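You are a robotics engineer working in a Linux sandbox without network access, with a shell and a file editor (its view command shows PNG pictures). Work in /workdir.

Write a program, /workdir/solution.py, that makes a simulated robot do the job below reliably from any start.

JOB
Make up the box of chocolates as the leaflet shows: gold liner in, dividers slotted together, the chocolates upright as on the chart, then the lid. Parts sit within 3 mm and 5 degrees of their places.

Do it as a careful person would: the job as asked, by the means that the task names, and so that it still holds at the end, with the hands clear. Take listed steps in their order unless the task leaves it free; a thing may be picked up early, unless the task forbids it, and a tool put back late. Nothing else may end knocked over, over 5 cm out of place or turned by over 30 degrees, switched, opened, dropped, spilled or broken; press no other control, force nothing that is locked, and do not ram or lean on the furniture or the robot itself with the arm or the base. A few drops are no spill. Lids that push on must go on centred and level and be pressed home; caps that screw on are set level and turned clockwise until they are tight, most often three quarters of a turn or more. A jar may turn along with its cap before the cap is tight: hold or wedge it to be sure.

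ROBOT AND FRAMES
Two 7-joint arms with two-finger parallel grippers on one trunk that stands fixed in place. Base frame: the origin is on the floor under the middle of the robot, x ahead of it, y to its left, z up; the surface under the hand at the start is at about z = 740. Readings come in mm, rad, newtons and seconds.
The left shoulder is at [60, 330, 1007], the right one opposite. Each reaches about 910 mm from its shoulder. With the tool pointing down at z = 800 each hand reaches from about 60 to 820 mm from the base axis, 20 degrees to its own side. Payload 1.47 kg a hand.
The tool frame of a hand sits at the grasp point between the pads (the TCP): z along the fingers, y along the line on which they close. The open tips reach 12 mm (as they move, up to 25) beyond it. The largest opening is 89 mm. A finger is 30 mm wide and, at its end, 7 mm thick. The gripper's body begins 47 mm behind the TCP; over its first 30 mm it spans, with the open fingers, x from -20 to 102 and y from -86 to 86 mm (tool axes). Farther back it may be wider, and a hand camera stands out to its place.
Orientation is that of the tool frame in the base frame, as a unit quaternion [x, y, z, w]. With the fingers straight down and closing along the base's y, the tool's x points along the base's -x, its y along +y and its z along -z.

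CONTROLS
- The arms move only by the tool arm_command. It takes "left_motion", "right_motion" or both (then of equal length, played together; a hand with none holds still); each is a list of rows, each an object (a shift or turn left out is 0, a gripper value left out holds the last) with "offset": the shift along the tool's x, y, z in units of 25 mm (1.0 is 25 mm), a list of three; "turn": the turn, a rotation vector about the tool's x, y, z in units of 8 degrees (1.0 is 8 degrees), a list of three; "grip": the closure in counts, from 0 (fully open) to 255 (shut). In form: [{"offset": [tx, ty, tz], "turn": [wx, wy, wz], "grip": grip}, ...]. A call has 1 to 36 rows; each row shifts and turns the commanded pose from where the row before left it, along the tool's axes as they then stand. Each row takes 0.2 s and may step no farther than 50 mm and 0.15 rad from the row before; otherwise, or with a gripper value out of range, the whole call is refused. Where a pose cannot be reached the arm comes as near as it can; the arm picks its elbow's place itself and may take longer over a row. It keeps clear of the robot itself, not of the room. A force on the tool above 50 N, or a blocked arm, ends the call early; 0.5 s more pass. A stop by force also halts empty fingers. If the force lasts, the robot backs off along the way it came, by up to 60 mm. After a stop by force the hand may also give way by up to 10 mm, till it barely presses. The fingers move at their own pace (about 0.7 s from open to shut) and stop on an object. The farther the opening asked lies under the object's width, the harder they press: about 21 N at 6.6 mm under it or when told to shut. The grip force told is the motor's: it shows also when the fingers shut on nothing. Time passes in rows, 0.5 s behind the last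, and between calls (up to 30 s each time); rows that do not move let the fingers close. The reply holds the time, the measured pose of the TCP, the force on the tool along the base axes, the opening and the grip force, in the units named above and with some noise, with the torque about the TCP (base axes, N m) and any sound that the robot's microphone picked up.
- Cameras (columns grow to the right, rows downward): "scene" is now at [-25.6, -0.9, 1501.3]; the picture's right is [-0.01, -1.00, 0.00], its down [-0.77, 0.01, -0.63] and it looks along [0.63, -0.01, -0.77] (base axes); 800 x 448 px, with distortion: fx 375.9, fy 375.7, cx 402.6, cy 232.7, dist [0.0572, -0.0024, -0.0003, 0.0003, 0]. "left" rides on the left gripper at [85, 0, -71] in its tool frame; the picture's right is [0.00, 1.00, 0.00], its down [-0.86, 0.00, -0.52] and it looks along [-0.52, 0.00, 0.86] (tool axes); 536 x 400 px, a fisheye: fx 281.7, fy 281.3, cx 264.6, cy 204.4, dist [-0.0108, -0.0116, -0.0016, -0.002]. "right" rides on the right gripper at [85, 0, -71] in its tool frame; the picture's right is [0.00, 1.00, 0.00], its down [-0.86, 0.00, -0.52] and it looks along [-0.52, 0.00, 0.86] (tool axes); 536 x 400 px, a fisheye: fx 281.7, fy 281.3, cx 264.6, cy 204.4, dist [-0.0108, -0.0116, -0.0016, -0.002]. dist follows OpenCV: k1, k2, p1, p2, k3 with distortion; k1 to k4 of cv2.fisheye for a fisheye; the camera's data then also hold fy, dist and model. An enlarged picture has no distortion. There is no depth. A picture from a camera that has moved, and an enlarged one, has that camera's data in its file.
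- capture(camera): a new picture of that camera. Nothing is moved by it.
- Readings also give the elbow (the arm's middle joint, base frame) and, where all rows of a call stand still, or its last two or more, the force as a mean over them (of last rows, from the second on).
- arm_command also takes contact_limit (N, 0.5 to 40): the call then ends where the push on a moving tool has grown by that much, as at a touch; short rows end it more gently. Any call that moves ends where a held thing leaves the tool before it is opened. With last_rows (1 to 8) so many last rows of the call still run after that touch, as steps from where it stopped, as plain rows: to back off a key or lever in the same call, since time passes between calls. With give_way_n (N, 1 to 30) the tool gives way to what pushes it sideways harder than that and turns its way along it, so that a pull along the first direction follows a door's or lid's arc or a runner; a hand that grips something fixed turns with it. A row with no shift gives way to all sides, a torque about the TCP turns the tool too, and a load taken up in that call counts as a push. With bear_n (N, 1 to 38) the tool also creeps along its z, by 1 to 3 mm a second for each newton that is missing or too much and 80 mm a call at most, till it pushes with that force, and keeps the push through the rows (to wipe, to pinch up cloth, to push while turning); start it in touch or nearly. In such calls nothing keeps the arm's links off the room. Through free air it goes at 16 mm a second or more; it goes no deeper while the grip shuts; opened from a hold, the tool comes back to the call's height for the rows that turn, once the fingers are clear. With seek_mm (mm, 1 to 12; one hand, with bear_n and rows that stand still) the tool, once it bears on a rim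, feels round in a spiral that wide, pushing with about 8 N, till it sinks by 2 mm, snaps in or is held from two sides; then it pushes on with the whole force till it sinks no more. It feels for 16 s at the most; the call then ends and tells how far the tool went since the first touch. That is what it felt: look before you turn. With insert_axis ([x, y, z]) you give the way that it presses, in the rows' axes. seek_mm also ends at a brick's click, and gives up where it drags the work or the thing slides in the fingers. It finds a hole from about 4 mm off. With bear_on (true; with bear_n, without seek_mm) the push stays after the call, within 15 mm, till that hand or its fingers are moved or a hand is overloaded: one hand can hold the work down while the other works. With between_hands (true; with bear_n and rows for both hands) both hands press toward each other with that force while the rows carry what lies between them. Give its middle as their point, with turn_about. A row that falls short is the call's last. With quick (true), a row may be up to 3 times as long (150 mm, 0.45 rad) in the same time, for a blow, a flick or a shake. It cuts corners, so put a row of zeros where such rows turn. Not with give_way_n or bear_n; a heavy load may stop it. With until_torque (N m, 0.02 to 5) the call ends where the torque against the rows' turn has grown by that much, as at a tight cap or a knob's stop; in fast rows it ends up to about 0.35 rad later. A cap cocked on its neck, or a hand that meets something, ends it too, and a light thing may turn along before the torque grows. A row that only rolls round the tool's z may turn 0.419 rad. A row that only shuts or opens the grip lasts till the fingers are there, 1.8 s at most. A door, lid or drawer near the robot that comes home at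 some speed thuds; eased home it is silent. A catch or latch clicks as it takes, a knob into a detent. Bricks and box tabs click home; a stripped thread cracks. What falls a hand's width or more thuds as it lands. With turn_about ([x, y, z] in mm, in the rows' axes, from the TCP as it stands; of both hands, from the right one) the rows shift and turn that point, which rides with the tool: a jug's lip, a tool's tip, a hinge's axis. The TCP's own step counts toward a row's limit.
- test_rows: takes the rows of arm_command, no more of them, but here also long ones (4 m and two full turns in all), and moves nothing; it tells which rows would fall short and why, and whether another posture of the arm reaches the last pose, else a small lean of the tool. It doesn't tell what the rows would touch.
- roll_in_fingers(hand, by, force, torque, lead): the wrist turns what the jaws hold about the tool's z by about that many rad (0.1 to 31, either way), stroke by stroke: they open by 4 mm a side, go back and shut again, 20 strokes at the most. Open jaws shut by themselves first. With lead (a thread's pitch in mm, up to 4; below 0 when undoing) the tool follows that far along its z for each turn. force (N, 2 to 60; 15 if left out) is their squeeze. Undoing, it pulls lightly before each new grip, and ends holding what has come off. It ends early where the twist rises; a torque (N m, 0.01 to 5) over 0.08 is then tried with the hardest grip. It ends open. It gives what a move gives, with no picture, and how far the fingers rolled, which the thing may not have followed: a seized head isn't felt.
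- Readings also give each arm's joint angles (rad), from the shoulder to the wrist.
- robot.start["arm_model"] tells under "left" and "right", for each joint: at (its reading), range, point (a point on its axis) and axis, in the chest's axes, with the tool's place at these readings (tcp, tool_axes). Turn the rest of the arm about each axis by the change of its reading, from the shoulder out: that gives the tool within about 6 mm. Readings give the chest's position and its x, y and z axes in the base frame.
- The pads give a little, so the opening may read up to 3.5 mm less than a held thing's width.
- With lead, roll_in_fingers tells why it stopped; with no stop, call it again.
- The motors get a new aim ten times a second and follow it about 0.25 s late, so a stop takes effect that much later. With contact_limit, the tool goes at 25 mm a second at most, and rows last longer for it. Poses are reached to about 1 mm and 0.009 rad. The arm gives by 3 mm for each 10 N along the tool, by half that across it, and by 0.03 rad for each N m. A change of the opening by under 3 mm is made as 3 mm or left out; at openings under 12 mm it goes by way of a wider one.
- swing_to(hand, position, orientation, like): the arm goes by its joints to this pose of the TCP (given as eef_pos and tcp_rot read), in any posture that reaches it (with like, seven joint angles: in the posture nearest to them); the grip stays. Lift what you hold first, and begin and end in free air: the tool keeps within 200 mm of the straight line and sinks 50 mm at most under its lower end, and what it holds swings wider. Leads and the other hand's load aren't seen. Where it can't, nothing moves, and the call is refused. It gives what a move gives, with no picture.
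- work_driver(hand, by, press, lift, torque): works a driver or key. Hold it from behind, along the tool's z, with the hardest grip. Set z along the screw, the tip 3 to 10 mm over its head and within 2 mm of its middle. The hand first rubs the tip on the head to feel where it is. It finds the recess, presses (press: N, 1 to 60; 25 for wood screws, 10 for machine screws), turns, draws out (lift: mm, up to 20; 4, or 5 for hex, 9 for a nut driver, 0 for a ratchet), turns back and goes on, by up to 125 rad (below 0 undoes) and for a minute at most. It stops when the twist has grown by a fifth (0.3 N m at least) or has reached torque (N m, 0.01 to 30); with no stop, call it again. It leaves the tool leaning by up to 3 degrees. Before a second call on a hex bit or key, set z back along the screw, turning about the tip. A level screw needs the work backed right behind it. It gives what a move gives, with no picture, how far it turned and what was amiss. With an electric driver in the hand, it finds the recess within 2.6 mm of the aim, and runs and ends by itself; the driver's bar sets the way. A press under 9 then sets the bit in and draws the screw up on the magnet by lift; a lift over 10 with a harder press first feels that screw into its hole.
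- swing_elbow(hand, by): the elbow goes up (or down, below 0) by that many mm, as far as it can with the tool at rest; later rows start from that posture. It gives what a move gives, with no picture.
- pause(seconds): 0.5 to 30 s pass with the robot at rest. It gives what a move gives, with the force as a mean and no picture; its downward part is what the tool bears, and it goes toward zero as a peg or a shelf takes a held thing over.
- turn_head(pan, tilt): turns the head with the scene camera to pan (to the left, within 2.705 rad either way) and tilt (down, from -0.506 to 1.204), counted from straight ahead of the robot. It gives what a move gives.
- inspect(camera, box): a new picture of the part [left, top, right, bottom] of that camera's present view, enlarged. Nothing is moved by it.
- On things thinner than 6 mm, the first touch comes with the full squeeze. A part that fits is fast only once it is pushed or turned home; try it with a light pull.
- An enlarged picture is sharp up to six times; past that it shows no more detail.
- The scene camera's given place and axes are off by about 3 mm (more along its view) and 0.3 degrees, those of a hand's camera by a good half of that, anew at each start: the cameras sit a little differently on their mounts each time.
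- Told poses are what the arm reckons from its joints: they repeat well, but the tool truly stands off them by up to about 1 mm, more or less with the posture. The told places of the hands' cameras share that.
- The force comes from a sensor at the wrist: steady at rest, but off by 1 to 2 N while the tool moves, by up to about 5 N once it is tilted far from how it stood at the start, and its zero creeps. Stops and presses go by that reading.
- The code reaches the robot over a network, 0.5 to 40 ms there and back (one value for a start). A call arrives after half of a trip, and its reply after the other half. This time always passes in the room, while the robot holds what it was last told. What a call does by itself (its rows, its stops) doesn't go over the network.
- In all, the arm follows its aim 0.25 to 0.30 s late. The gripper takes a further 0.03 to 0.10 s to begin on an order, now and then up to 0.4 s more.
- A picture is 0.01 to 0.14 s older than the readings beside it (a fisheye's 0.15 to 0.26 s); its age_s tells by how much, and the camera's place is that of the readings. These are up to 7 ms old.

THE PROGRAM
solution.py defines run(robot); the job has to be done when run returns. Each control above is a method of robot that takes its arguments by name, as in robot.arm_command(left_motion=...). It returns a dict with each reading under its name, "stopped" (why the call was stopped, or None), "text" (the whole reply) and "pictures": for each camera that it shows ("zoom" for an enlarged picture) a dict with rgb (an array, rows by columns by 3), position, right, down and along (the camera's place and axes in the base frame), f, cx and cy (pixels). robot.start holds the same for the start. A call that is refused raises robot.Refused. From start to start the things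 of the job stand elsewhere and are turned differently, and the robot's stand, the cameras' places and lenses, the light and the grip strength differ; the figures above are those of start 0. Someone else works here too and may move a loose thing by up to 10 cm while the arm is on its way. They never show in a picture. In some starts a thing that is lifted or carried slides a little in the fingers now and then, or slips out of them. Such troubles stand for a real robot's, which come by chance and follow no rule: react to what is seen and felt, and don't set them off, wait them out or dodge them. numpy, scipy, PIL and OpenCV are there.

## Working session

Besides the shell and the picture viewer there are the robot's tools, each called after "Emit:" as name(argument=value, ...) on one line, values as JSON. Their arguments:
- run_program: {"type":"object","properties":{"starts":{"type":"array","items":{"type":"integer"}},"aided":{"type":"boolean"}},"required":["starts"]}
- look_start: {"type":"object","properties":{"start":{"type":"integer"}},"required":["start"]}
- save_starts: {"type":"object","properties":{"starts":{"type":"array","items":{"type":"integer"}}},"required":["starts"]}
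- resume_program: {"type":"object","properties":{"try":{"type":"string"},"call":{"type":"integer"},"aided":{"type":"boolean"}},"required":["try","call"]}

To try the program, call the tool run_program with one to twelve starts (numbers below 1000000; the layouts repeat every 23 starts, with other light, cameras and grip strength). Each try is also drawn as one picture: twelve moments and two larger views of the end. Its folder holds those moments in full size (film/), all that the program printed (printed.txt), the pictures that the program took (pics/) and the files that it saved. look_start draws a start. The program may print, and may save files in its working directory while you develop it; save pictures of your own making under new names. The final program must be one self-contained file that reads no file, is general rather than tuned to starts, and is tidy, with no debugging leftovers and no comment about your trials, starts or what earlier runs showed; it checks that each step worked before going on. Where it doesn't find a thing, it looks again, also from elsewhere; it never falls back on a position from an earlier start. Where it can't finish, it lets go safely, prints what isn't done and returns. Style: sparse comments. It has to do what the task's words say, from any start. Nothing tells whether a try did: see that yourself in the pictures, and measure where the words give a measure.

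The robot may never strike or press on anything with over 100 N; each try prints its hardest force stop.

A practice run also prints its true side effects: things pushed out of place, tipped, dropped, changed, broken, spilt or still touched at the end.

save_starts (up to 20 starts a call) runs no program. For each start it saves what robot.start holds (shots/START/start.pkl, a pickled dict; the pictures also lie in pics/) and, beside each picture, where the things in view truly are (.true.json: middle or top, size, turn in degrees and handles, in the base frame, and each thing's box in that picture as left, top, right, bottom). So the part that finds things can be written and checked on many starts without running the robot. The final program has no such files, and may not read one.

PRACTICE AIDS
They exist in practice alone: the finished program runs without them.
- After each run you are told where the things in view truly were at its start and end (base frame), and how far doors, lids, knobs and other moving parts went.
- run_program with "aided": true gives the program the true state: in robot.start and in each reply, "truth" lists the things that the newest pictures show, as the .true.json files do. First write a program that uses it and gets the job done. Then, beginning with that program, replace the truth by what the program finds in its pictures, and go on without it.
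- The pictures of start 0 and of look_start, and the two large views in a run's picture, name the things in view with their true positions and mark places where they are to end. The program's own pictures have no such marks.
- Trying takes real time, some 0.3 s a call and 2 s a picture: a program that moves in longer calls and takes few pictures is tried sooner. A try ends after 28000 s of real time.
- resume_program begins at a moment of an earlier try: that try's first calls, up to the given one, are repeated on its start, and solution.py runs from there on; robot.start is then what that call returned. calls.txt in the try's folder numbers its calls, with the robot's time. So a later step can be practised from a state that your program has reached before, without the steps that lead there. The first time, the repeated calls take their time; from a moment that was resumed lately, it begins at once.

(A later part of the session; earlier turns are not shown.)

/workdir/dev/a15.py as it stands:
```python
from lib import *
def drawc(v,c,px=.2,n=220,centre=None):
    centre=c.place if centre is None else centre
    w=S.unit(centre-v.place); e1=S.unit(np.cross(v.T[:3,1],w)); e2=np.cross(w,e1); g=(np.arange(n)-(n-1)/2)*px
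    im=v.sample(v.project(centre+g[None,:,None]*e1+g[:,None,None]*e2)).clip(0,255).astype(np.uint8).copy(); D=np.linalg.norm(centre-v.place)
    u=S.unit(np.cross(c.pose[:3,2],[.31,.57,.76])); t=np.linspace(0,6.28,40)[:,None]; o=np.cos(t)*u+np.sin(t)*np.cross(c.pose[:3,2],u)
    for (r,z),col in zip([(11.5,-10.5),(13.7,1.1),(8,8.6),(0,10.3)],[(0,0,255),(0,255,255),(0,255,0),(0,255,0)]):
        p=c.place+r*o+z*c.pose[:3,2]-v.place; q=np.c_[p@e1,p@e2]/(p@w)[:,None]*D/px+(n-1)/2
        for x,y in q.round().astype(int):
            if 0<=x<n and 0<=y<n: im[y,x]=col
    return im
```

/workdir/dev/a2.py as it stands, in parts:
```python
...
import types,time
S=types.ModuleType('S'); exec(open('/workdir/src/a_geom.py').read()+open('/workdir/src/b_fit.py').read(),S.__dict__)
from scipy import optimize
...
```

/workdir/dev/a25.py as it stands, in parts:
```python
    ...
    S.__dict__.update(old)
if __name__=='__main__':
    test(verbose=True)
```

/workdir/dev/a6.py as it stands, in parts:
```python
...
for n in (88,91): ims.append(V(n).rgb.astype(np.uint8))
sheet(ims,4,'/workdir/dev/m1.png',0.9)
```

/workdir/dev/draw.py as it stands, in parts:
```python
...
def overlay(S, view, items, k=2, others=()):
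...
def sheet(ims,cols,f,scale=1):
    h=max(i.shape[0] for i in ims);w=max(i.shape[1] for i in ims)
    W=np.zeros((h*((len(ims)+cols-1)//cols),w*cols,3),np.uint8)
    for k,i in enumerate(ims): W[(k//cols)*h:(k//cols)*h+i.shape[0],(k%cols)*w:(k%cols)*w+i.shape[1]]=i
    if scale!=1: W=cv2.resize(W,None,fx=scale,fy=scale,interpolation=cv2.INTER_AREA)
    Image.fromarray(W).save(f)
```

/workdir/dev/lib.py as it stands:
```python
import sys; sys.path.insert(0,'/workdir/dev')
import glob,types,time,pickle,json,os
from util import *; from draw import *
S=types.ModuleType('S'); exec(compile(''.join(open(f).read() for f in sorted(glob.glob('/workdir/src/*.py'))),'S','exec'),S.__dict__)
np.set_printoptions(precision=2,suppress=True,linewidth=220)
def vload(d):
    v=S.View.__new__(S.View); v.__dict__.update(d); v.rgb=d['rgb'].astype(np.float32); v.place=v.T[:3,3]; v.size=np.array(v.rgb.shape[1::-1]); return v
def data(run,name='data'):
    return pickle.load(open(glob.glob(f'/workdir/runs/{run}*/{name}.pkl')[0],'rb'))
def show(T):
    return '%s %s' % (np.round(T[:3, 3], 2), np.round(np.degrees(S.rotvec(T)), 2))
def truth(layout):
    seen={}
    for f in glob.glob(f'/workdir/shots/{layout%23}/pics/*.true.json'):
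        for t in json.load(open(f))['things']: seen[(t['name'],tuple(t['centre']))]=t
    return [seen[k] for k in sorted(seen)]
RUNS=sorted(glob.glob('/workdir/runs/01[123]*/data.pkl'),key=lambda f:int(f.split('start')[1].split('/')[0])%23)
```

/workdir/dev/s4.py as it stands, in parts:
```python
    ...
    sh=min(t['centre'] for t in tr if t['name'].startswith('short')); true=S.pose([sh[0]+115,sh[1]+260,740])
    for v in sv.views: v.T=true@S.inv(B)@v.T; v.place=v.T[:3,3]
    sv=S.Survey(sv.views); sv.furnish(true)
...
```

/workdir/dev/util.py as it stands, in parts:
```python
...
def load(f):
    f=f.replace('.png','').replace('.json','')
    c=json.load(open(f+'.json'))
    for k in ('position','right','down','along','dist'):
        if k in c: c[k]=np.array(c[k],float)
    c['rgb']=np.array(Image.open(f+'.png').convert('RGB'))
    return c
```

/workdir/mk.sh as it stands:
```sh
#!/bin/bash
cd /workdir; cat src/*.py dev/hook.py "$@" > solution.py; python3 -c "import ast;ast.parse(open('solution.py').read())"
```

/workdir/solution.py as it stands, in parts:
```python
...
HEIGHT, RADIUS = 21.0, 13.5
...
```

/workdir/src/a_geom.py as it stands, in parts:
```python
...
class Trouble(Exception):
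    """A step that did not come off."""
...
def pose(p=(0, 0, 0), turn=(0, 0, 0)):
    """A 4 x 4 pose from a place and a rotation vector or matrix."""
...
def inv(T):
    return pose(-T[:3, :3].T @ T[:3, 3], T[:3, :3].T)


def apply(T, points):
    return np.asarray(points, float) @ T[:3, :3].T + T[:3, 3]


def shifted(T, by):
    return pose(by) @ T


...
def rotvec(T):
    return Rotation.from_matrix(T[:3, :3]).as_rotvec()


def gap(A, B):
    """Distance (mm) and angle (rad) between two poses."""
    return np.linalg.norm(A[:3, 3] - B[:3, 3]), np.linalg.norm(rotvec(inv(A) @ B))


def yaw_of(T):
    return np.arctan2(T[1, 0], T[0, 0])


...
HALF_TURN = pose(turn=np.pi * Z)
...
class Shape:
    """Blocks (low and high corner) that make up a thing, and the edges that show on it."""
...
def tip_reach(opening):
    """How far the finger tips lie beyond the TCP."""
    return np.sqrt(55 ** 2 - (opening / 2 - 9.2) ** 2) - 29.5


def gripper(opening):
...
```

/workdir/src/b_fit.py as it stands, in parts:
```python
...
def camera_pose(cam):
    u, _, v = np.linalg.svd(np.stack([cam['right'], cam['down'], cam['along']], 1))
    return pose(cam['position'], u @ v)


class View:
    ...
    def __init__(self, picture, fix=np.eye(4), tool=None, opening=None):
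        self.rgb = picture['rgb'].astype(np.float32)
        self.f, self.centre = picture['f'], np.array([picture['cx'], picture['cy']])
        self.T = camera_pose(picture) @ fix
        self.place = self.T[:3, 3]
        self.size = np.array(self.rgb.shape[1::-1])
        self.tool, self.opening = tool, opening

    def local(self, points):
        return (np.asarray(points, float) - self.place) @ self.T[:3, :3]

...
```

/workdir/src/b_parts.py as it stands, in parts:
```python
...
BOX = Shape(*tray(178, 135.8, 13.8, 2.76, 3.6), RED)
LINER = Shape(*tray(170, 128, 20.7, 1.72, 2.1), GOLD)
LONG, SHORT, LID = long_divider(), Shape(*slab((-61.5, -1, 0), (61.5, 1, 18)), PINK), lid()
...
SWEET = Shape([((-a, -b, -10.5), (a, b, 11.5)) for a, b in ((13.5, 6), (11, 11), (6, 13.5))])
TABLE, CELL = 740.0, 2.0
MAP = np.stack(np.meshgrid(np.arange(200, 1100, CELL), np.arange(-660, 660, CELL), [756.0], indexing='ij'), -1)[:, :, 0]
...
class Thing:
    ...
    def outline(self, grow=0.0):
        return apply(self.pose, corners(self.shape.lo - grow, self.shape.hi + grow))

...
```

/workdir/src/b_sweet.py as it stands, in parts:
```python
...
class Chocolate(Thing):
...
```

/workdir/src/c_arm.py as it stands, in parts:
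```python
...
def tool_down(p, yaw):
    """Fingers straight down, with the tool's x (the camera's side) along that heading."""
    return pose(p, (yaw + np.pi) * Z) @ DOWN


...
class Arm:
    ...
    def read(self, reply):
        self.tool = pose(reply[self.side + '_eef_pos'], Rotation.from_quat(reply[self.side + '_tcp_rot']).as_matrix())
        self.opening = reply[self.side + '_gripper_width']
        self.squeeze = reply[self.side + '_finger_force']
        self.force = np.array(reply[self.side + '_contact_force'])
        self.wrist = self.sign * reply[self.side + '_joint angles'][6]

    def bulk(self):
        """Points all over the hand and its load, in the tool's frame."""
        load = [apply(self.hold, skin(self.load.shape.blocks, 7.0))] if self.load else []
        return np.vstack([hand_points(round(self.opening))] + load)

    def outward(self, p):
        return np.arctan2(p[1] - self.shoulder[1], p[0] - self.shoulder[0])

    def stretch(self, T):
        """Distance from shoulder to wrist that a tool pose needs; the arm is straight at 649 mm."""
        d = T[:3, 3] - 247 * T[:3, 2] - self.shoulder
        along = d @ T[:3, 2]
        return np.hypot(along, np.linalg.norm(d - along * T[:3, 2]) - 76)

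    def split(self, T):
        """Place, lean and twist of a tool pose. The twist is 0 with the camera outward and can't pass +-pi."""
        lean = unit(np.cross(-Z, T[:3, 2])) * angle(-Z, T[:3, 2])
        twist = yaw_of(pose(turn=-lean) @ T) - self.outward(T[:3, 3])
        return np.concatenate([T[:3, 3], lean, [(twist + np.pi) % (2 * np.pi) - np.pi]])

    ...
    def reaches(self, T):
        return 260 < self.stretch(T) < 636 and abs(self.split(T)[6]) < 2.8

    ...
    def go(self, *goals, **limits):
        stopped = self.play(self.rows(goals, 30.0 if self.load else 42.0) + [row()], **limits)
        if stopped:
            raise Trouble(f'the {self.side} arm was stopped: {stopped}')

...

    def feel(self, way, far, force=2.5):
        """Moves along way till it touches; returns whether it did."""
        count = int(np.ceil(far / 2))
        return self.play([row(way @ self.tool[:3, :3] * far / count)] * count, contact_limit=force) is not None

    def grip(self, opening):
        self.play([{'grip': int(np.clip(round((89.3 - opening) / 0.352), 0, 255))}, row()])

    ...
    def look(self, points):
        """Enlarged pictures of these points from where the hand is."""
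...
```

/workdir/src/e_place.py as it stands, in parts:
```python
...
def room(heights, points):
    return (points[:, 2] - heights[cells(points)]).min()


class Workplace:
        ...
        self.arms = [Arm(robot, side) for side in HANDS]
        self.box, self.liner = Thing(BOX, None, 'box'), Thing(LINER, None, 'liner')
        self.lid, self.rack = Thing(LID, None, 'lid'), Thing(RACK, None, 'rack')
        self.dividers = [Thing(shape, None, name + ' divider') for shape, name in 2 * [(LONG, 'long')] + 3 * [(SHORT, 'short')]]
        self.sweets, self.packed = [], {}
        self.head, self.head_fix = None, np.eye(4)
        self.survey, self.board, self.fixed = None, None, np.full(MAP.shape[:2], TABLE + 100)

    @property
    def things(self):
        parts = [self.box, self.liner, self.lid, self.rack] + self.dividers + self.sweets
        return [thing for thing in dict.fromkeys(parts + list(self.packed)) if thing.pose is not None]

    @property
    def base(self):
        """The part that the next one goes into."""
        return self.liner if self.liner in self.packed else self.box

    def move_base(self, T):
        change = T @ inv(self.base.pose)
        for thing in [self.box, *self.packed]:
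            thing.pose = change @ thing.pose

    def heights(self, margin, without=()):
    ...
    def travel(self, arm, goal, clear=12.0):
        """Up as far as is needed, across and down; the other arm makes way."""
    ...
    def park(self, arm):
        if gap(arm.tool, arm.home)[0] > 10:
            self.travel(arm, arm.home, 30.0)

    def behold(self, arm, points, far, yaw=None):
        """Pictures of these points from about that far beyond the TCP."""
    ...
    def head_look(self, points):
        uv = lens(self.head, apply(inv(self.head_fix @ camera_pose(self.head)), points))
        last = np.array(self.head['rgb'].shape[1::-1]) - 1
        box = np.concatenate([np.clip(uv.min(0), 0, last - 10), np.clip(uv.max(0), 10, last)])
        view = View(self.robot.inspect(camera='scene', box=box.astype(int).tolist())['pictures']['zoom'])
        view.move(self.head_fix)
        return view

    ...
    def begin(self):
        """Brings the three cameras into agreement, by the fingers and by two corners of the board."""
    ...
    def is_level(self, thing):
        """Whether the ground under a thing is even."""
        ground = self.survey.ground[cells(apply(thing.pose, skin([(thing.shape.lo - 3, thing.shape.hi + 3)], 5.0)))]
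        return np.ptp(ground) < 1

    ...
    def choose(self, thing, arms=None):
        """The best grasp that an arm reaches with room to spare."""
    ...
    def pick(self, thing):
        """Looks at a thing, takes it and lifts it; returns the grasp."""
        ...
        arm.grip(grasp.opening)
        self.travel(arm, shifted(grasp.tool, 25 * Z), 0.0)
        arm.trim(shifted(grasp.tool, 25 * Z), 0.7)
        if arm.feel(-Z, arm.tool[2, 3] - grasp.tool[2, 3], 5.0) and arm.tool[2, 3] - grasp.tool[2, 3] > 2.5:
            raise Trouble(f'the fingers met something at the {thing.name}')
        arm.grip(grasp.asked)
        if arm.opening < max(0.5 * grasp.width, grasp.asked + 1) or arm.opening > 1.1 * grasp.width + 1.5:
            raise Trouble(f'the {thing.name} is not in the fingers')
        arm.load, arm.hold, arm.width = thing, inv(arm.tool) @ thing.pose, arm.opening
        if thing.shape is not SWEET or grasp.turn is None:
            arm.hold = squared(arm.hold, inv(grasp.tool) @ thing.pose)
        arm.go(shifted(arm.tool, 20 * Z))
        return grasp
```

```bash
cd /workdir && python3 - <<'EOF'
s=open('src/e_place.py').read()
s=s.replace('''        arm.load, arm.hold, arm.width = thing, inv(arm.tool) @ thing.pose, arm.opening
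        if thing.shape is not SWEET or grasp.turn is None:
            arm.hold = squared(arm.hold, inv(grasp.tool) @ thing.pose)
''','''        miss = inv(arm.tool) @ grasp.tool
        arm.hold = pose(miss[:3, 3] * [1, 0, 1], rotvec(miss) * Y) @ inv(grasp.tool) @ thing.pose
        arm.load, arm.width = thing, arm.opening
''')
s+='''
    def let_go(self, arm):
        thing, arm.load = arm.load, None
        arm.grip(max(arm.opening + 7, 13))
        arm.go(shifted(arm.tool, 40 * Z))
        return thing

    def see_load(self, arm, views):
        """Finds how the load sits in the fingers; it may have slid."""
        thing = arm.load
        if thing.shape is SWEET:
            found = fit_chocolate(views, thing.place, [2, 2, 1.2], thing.pose[:3, 2], 0.06)
            T, quality = found.pose, found.quality / 4
        else:
            covers = self.covers(thing)
            thin = thing in self.dividers
            tight = [1.0, 0.3, 0.3, 0.003, 0.003, 0.003] if thin else [0.8, 0.8, 0.4, 0.004, 0.004, 0.005]
            wide = [3, 0.4, 1.5, 0.004, 0.03, 0.004] if thin else [2.5, 2.5, 2, 0.03, 0.03, 0.02]
            (T, quality), slid = [fit(views, thing.shape, thing.pose, spread, covers) for spread in (tight, wide)]
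            if slid[1] > quality + 0.08:
                T, quality = slid
        if quality < 0.45:
            raise Trouble(f"the {thing.name} doesn't show in the fingers")
        thing.pose, arm.hold = T, inv(arm.tool) @ T

    def see_base(self, views, unsure=1.0):
        base = self.base
        tilt = [0.3, 0.002, 0.002] if self.is_level(self.box) else [1.0, 0.01, 0.01]
        T, quality = fit(views, base.shape, base.pose, [unsure, unsure, *tilt, 0.01 * unsure], self.covers(base))
        if quality < 0.55:
            raise Trouble('the box is not where it was')
        self.move_base(T)

    def free_spots(self, size, without):
        """Points of the map with even, empty ground that far round them (x, y)."""
        heights, window = self.heights(0, [without]), (np.array(size) // CELL * 2 + 1).astype(int)
        even = ndimage.maximum_filter(heights, window) - ndimage.minimum_filter(self.survey.ground, window) < 0.5
        spots = np.dstack([MAP[..., :2], self.survey.ground])[::3, ::3][even[::3, ::3]]
        return spots, np.max([np.linalg.norm((spots - arm.shoulder)[:, :2], axis=1) for arm in self.arms], 0)
'''
open('src/e_place.py','w').write(s)
s=open('src/b_fit.py').read()
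s=s.replace('''        self.T = camera_pose(picture) @ fix
        self.place = self.T[:3, 3]
''','''        self.T = camera_pose(picture) @ fix
''').replace('''    def local(self, points):''','''    @property
    def place(self):
        return self.T[:3, 3]

    def move(self, change):
        self.T = change @ self.T

    def local(self, points):''')
open('src/b_fit.py','w').write(s)
s=open('dev/lib.py').read()
s=s.replace(" v.place=v.T[:3,3];","")
open('dev/lib.py','w').write(s)
s=open('dev/s4.py').read()
s=s.replace("; v.place=v.T[:3,3]","")
open('dev/s4.py','w').write(s)
s=open('src/c_arm.py').read()
s=s.replace('''    def feel(self, way, far, force=2.5):
        """Moves along way till it touches; returns whether it did."""
        count = int(np.ceil(far / 2))''','''    def feel(self, way, far, force=2.5, step=2.0):
        """Moves along way till it touches; returns whether it did."""
        count = max(1, int(np.ceil(far / step)))''')
open('src/c_arm.py','w').write(s)
EOF
cat > src/f_job.py <<'EOF'


# ---------------------------------------------------------------- the job

CHART_ROWS = (('raspberry', 'white', 'green tea', 'dark'),
              ('gold foil', 'strawberry', 'strawberry', 'gold foil'),
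              ('dark', 'green tea', 'white', 'raspberry'))
PITCH, BOX_FLOOR, LINER_FLOOR = 42.0, 3.6, 2.1
CELLS = [(kind, np.array([(column - 1.5) * PITCH, (1 - line) * PITCH, LINER_FLOOR + HEIGHT / 2]))
         for line, kinds in enumerate(CHART_ROWS) for column, kind in enumerate(kinds)]
DIVIDER_SEATS = ([pose([0, y, LINER_FLOOR]) for y in (-PITCH / 2, PITCH / 2)]
                 + [pose([x, 0, LINER_FLOOR], np.pi / 2 * Z) for x in (0, -PITCH, PITCH)])


class Job(Workplace):
    def easier(self, arm, T):
        """Of a pose for the load and the same half turned, the one that suits the arm."""
        def effort(T):
            tool = T @ inv(arm.hold)
            return 100 * (not arm.reaches(tool)) + abs(arm.split(tool)[6]) + arm.stretch(tool) / 200
        return min((T, T @ HALF_TURN), key=effort)

    def station_box(self):
        """Sets the box on even ground that both arms reach."""
        spots, far = self.free_spots((68 + 22, 89 + 22), self.box)
        if not len(spots):
            return
        spot = spots[np.argmin(np.maximum(far, 520) - 0.7 * spots[:, 0])]
        arm = self.pick(self.box).arm
        goal = self.easier(arm, pose(spot, np.pi / 2 * Z))
        arm.go(shifted(arm.tool, 15 * Z))
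        self.see_load(arm, arm.look(self.box.outline(10)))
        self.travel(arm, shifted(goal, 12 * Z) @ inv(arm.hold), 20.0)
        arm.feel(-Z, 16)
        self.let_go(arm)
        self.box.pose = pose([*self.box.place[:2], spot[2]], yaw_of(self.box.pose) * Z)

    def sight_base(self):
        """The pose of the base as the head's camera sees it."""
        base = self.base
        hands = [(gripper(arm.opening), arm.tool, 6.0) for arm in self.arms]
        view = self.head_look(self.box.outline(22))
        return fit([view], base.shape, base.pose, [2, 2, 0.05, 1e-3, 1e-3, 0.015], self.covers(base) + hands)

    def measure_base(self, arm):
        self.see_base(self.behold(arm, self.box.outline(12), 110), 2.5)

    def lower(self, arm, seat, hover, check, near, level):
        """Brings the load over its seat on the base and feels its way down; tries again where it stands on a rim."""
        thing = arm.load
        seat = inv(self.base.pose) @ self.easier(arm, self.base.pose @ seat)

        def goal(rise):
            return self.base.pose @ pose(rise * Z) @ seat @ inv(arm.hold)

        self.travel(arm, goal(hover + 8))
        for _ in range(5):
            check()
            arm.go(goal(hover))
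            arm.trim(goal(hover), near, level, 25)
            arm.feel(-self.base.pose[:3, 2], hover + 2.5, 2.0, 1.2)
            self.note('lowered', (inv(self.base.pose @ seat) @ thing.pose))
            if apply(inv(self.base.pose @ seat), thing.place)[2] < 2.0:
                return seat
            arm.go(shifted(arm.tool, (goal(hover + 8) - arm.tool)[2, 3] * Z))
        raise Trouble(f"the {thing.name} doesn't go home")

    def fit_cover(self, thing, seat, hover):
        """Liner and lid hide the base from the hand: it is measured first, then watched from the head."""
        arm = self.choose(thing).arm
        self.measure_base(arm)
        self.park(arm)
        measured, (sighted, _) = self.base.pose, self.sight_base()
        arm = self.pick(thing).arm

        def check():
            self.see_load(arm, arm.look(thing.outline(8)))
            T, quality = self.sight_base()
            self.note('base now', inv(sighted) @ T, quality)
            if quality < 0.5:
                raise Trouble('the box is not where it was')
            if gap(T, sighted)[0] > 0.8 or gap(T, sighted)[1] > 0.01:
                self.move_base(T @ inv(sighted) @ measured)

        self.lower(arm, seat, hover, check, [0.3, 0.3, 1.0], [0.007, 0.007, 0.003])
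        return arm

    def fit_liner(self):
        arm = self.fit_cover(self.liner, pose(BOX_FLOOR * Z), 14.0)
        self.let_go(arm)
        self.packed[self.liner] = None
        self.liner.pose = self.easier(arm, self.box.pose @ pose(BOX_FLOOR * Z))

    def fit_divider(self, divider, seat):
        arm = self.pick(divider).arm

        def check():
            views = arm.look(self.liner.outline(6))
            self.see_base(views)
            self.see_load(arm, views)

        across = abs((self.base.pose @ seat)[:3, 1])
        near, level = (0.45 - 0.3 * across, 0.0015) if divider.shape is LONG else (0.3 + 0.2 * across, 0.005)
        seat = self.lower(arm, seat, 21.5, check, [*near[:2], 1.0], [0.007, 0.007, level])
        self.let_go(arm)
        self.packed[divider] = None
        divider.pose = self.base.pose @ seat

    def free_cells(self, kind, arm):
        taken = list(self.packed.values())
        return [i for i, (wanted, place) in enumerate(CELLS) if wanted == kind and i not in taken
                and arm.stretch(tool_down(apply(self.liner.pose, place + 45 * Z), 0)) < 632]

    def pack_chocolate(self, sweet):
        grasp = self.pick(sweet)
        arm = grasp.arm
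        free = self.free_cells(sweet.kind, arm)
        if grasp.turn is not None or not free:
            return self.set_aside(arm, grasp.turn or 0.0)
        index = min(free, key=lambda i: np.linalg.norm(apply(self.liner.pose, CELLS[i][1]) - sweet.place))
        place = apply(self.liner.pose, CELLS[index][1])
        yaw = arm.outward(place) + np.clip(arm.split(arm.tool)[6], -1.6, 1.6)

        def goal(rise):
            T = tool_down([0, 0, 0], yaw)
            T[:2, 3] = (apply(self.liner.pose, CELLS[index][1]) - apply(T @ arm.hold, [0, 0, 0]))[:2]
            T[2, 3] = apply(self.liner.pose, CELLS[index][1] * [1, 1, 0] + LINER.hi[2] * Z)[2] + tip_reach(arm.opening) + rise
            return T

        self.travel(arm, goal(24))
        self.see_base(arm.look(self.liner.outline(6)))
        self.see_load(arm, arm.look(sweet.outline(14)))
        arm.go(goal(14))
        arm.trim(goal(14), [0.4, 0.4, 1.0], 0.009)
        if arm.feel(-Z, arm.tool[2, 3] - goal(1.2)[2, 3], 2.5) and arm.tool[2, 3] > goal(3.5)[2, 3]:
            raise Trouble('the chocolate met something in the box')
        self.note('release', inv(self.liner.pose @ pose(CELLS[index][1])) @ sweet.pose)
        self.let_go(arm)
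        self.sweets.remove(sweet)
        self.packed[sweet] = index
        sweet.pose = self.liner.pose @ pose(CELLS[index][1])
        found = fit_chocolate(arm.look(sweet.outline(16)), sweet.place, [2.5, 2.5, 0.05], Z, 0.01)
        self.note('landed', inv(sweet.pose) @ found.pose, found.kind, found.quality)

    def set_aside(self, arm, turn):
        """Puts a chocolate down on even ground that both arms reach, turned by so much about the fingers' axis."""
        sweet = arm.load
        spots, far = self.free_spots((34, 34), sweet)
        cost = np.linalg.norm(spots - sweet.place, axis=1) + 20 * np.maximum(far - 660, 0)
        pitch = np.arctan2(arm.tool[2, 0], -arm.tool[2, 2]) + turn
        heights, wide = self.heights(2), self.heights(10)
        for spot in spots[np.argsort(cost)[:2000:8]]:
            for twist in (0, 0.8, -0.8, 1.6, -1.6):
                T = tool_down(spot, arm.outward(spot) + twist) @ pose(turn=pitch * Y)
                T = shifted(T, (spot - apply(T @ arm.hold, [0, 0, 0])) * [1, 1, 0])
                T = shifted(T, (1.5 - room(heights, apply(T, arm.bulk()))) * Z)
                low = apply(T @ arm.hold, [0, 0, 0])[2] - spot[2] < 21
                if low and arm.reaches(T) and room(wide, apply(T, arm.bulk())) > 0.5:
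                    self.travel(arm, shifted(T, 14 * Z))
                    arm.feel(-Z, 14)
                    self.let_go(arm)
                    axis = sweet.pose[:3, 2] if sweet.tilt > 0.8 else Z
                    sweet.pose = Chocolate([*sweet.place[:2], spot[2] + HEIGHT / 2], axis).pose
                    return
        raise Trouble('there is no room to set a chocolate down')

    def fit_lid(self):
        arm = self.fit_cover(self.lid, inv(self.liner.pose) @ self.box.pose @ pose(BOX.hi[2] * Z), 17.0)
        self.let_go(arm)
        self.packed[self.lid] = None

    def note(self, *a):
        pass

    def work(self):
        self.begin()
        self.station_box()
        self.fit_liner()
        for divider, seat in zip(self.dividers, DIVIDER_SEATS):
            self.fit_divider(divider, seat)
        while self.sweets:
            self.pack_chocolate(min(self.sweets, key=lambda sweet: np.linalg.norm(sweet.place - self.box.place)))
        self.fit_lid()
        for arm in self.arms:
            self.park(arm)


def run(robot):
    Job(robot).work()
EOF
cat > dev/hook.py <<'EOF'


# ======== dev hooks
import sys, pickle, time, json, glob, os, traceback
np.set_printoptions(precision=2, suppress=True, linewidth=220)
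NOW = {'t': 0, 'n': 0, 'fits': []}
_read = Arm.read
def _r(self, reply):
    _read(self, reply); self.reply = reply; NOW['t'] = reply['time_s']
    if reply.get('stopped'): log('   stop', self.side, reply['stopped'][:110], self.tool[:3, 3], 'F', self.force, 'w', self.opening)
Arm.read = _r
def log(*a):
    print('%5.0f' % NOW['t'], *[show(x) if isinstance(x, np.ndarray) and x.shape == (4, 4) else round(float(x), 2) if isinstance(x, (float, np.floating)) else x for x in a])
def keep(name, obj):
    pickle.dump(obj, open(name + '.pkl', 'wb'))
def vdump(v):
    return dict(rgb=v.rgb.astype(np.uint8), f=v.f, centre=v.centre, T=v.T, tool=v.tool, opening=v.opening)
def show(T):
    return '%s %s' % (np.round(T[:3, 3], 2), np.round(np.degrees(rotvec(T)), 2))
def sname(shape):
    return next((k for k, v in globals().items() if v is shape), None)
def truth():
    layout = int(os.getcwd().split('start')[-1].split('_')[0].split('/')[0]) % 23
    seen = {}
    for f in glob.glob(f'/workdir/shots/{layout}/pics/*.true.json'):
        for t in json.load(open(f))['things']: seen[(t['name'], tuple(t['centre']))] = t
    return [seen[k] for k in sorted(seen)]
_fit, _fitc = fit, fit_chocolate
def dump(**k):
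    NOW['n'] += 1
    os.makedirs('fits', exist_ok=True)
    for v in k['views']:
        v['rgb'] = cv2.imencode('.jpg', v['rgb'], [cv2.IMWRITE_JPEG_QUALITY, 97, cv2.IMWRITE_JPEG_SAMPLING_FACTOR, cv2.IMWRITE_JPEG_SAMPLING_FACTOR_444])[1]
    keep('fits/%d' % NOW['n'], k)
    return '#%d' % NOW['n']
def fit(views, shape, T, spread, others=()):
    r = _fit(views, shape, T, spread, others)
    who = sys._getframe(1).f_code.co_name
    if sname(shape) and who not in ('find', 'find_board'):
        n = dump(views=[vdump(v) for v in views], shape=sname(shape), T=T, spread=spread, others=[(sname(s) or s.blocks, p, m) for s, p, m in others], result=r)
        log('   fit', n, who, sname(shape), inv(T) @ r[0], 'q', r[1])
    return r
def fit_chocolate(views, centre, spread, axis=None, lean=0.2, count=700):
    r = _fitc(views, centre, spread, axis, lean, count)
    who = sys._getframe(1).f_code.co_name
    if who != 'find_chocolates':
        n = dump(views=[vdump(v) for v in views], shape='SWEET', T=np.array(centre), spread=spread, axis=axis, lean=lean, result=(r.pose, r.quality))
        log('   fit', n, who, r.kind, r.place, r.place - centre, 'tilt %.0f' % np.degrees(r.tilt), 'q', r.quality)
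    return r
Job.note = lambda self, *a: log(' ', *a)
def wrap(cls, name, after=None):
    f = getattr(cls, name)
    def g(self, *a, **k):
        if after is None: log(name, *[x.name for x in a if isinstance(x, Thing)], *[x.place for x in a if isinstance(x, Thing) and x.pose is not None])
        r = f(self, *a, **k)
        if after: after(self, r, *a)
        return r
    setattr(cls, name, g)
for _n in ('station_box', 'fit_liner', 'fit_divider', 'pack_chocolate', 'set_aside', 'fit_lid'): wrap(Job, _n)
wrap(Job, 'look_round', lambda s, r, *a: log('look_round', len(s.sweets), 'box', s.box.pose, 'board', s.board))
wrap(Job, 'pick', lambda s, g, *a: log('  picked', g.arm.side, 'w', g.arm.opening, 'N', g.arm.squeeze, 'split', g.arm.split(g.tool)[3:], 'stretch %.0f' % g.arm.stretch(g.tool), 'turn', g.turn))
_trim = Arm.trim
def trim(self, goal, *a, **k):
    t = NOW['t']; r = _trim(self, goal, *a, **k)
    if NOW['t'] - t > 5 or not r: log('   trim', r, '%.0fs' % (NOW['t'] - t), goal[:3, 3] - self.tool[:3, 3], 1000 * rotvec(goal @ inv(self.tool)))
    return r
Arm.trim = trim
_run = run
def run(robot):
    sys.stdout = open('log.txt', 'w', buffering=1)
    t0 = time.time()
    try:
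        _run(robot)
    except Exception:
        traceback.print_exc(file=sys.stdout)
    log('end, real %.0f s' % (time.time() - t0))
EOF
cat > dev/fv.py <<'EOF'
# fv.py RUN n n n : overlay of logged fits
from a15 import *
def getfit(run,n):
    d=pickle.load(open(glob.glob(f'/workdir/runs/{run}*/fits/{n}.pkl')[0],'rb'))
    for v in d['views']: v['rgb']=cv2.imdecode(v['rgb'],1)
    d['views']=[vload(v) for v in d['views']]
    d['others']=[(getattr(S,s) if isinstance(s,str) else S.Shape(s),p,m) for s,p,m in d.get('others',[])]
    return d
if __name__=='__main__':
    ims=[]; big=False
    for n in sys.argv[2:]:
        d=getfit(sys.argv[1],n); T=d['result'][0]
        for v in d['views']:
            if d['shape']=='SWEET': im=drawc(v,S.Chocolate(T[:3,3],T[:3,2]),.25,240)
            else: im=overlay(S,v,[(getattr(S,d['shape']),T)],1,d['others']); big=True
            cv2.putText(im,n,(3,15),0,.5,(0,255,255),1); ims.append(im)
    sheet(ims,min(len(ims),3 if big else 6),'/workdir/dev/m1.png')
EOF
./mk.sh
```

```text
(no output)
```

Emit:
run_program(starts=[100])

```text
start 100: the program ran to its end; ended at 203 s after 149 calls; force stops 0; side effects: cb long is still touched; picture: runs/021_start100/film.png
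truly, at the start (base frame, mm): red box bottom middle [685.0, 30.0, 754.0], turned -90.0 degrees; gold liner middle [837.0, 280.0, 758.0], turned -90.0 degrees; long divider middle [720.0, -230.0, 762.0], turned -90.0 degrees; long divider middle [750.0, -230.0, 762.0], turned -90.0 degrees; short divider middle [630.0, -230.0, 762.0], turned -90.0 degrees; short divider middle [660.0, -230.0, 762.0], turned -90.0 degrees; short divider middle [690.0, -230.0, 762.0], turned -90.0 degrees; raspberry chocolate middle [726.0, 257.0, 758.0], turned -132.0 degrees; white chocolate middle [566.0, 289.0, 755.0], turned -33.0 degrees; green tea chocolate middle [502.0, 21.0, 750.0], turned 24.0 degrees; dark chocolate middle [660.0, 425.0, 758.0], turned -90.0 degrees; gold foil chocolate middle [620.0, 157.0, 758.0], turned 119.0 degrees; strawberry chocolate middle [733.0, 329.0, 758.0], turned -8.0 degrees; strawberry chocolate middle [716.0, 378.0, 758.0], turned 10.0 degrees; gold foil chocolate middle [834.0, 10.0, 760.0], turned -105.0 degrees; dark chocolate middle [779.0, 447.0, 758.0], turned -67.0 degrees
truly, at the end (base frame, mm): red box bottom middle [668.0, -1.0, 754.0], turned -90.0 degrees; gold liner middle [669.0, -2.0, 761.0], turned -90.0 degrees; long divider middle [690.0, -2.0, 763.0], turned -90.0 degrees; long divider middle [649.0, -1.0, 791.0], turned -90.0 degrees; short divider middle [628.0, -230.0, 762.0], turned -89.0 degrees; short divider middle [658.0, -230.0, 762.0], turned -89.0 degrees; short divider middle [688.0, -230.0, 762.0], turned -89.0 degrees; raspberry chocolate middle [726.0, 257.0, 758.0], turned -132.0 degrees; white chocolate middle [566.0, 289.0, 755.0], turned -33.0 degrees; green tea chocolate middle [502.0,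 21.0, 750.0], turned 24.0 degrees; dark chocolate middle [660.0, 425.0, 758.0], turned -90.0 degrees; gold foil chocolate middle [620.0, 157.0, 758.0], turned 119.0 degrees; strawberry chocolate middle [733.0, 329.0, 758.0], turned -8.0 degrees; strawberry chocolate middle [716.0, 378.0, 758.0], turned 10.0 degrees; gold foil chocolate middle [834.0, 10.0, 760.0], turned -105.0 degrees; dark chocolate middle [779.0, 447.0, 758.0], turned -67.0 degrees
```

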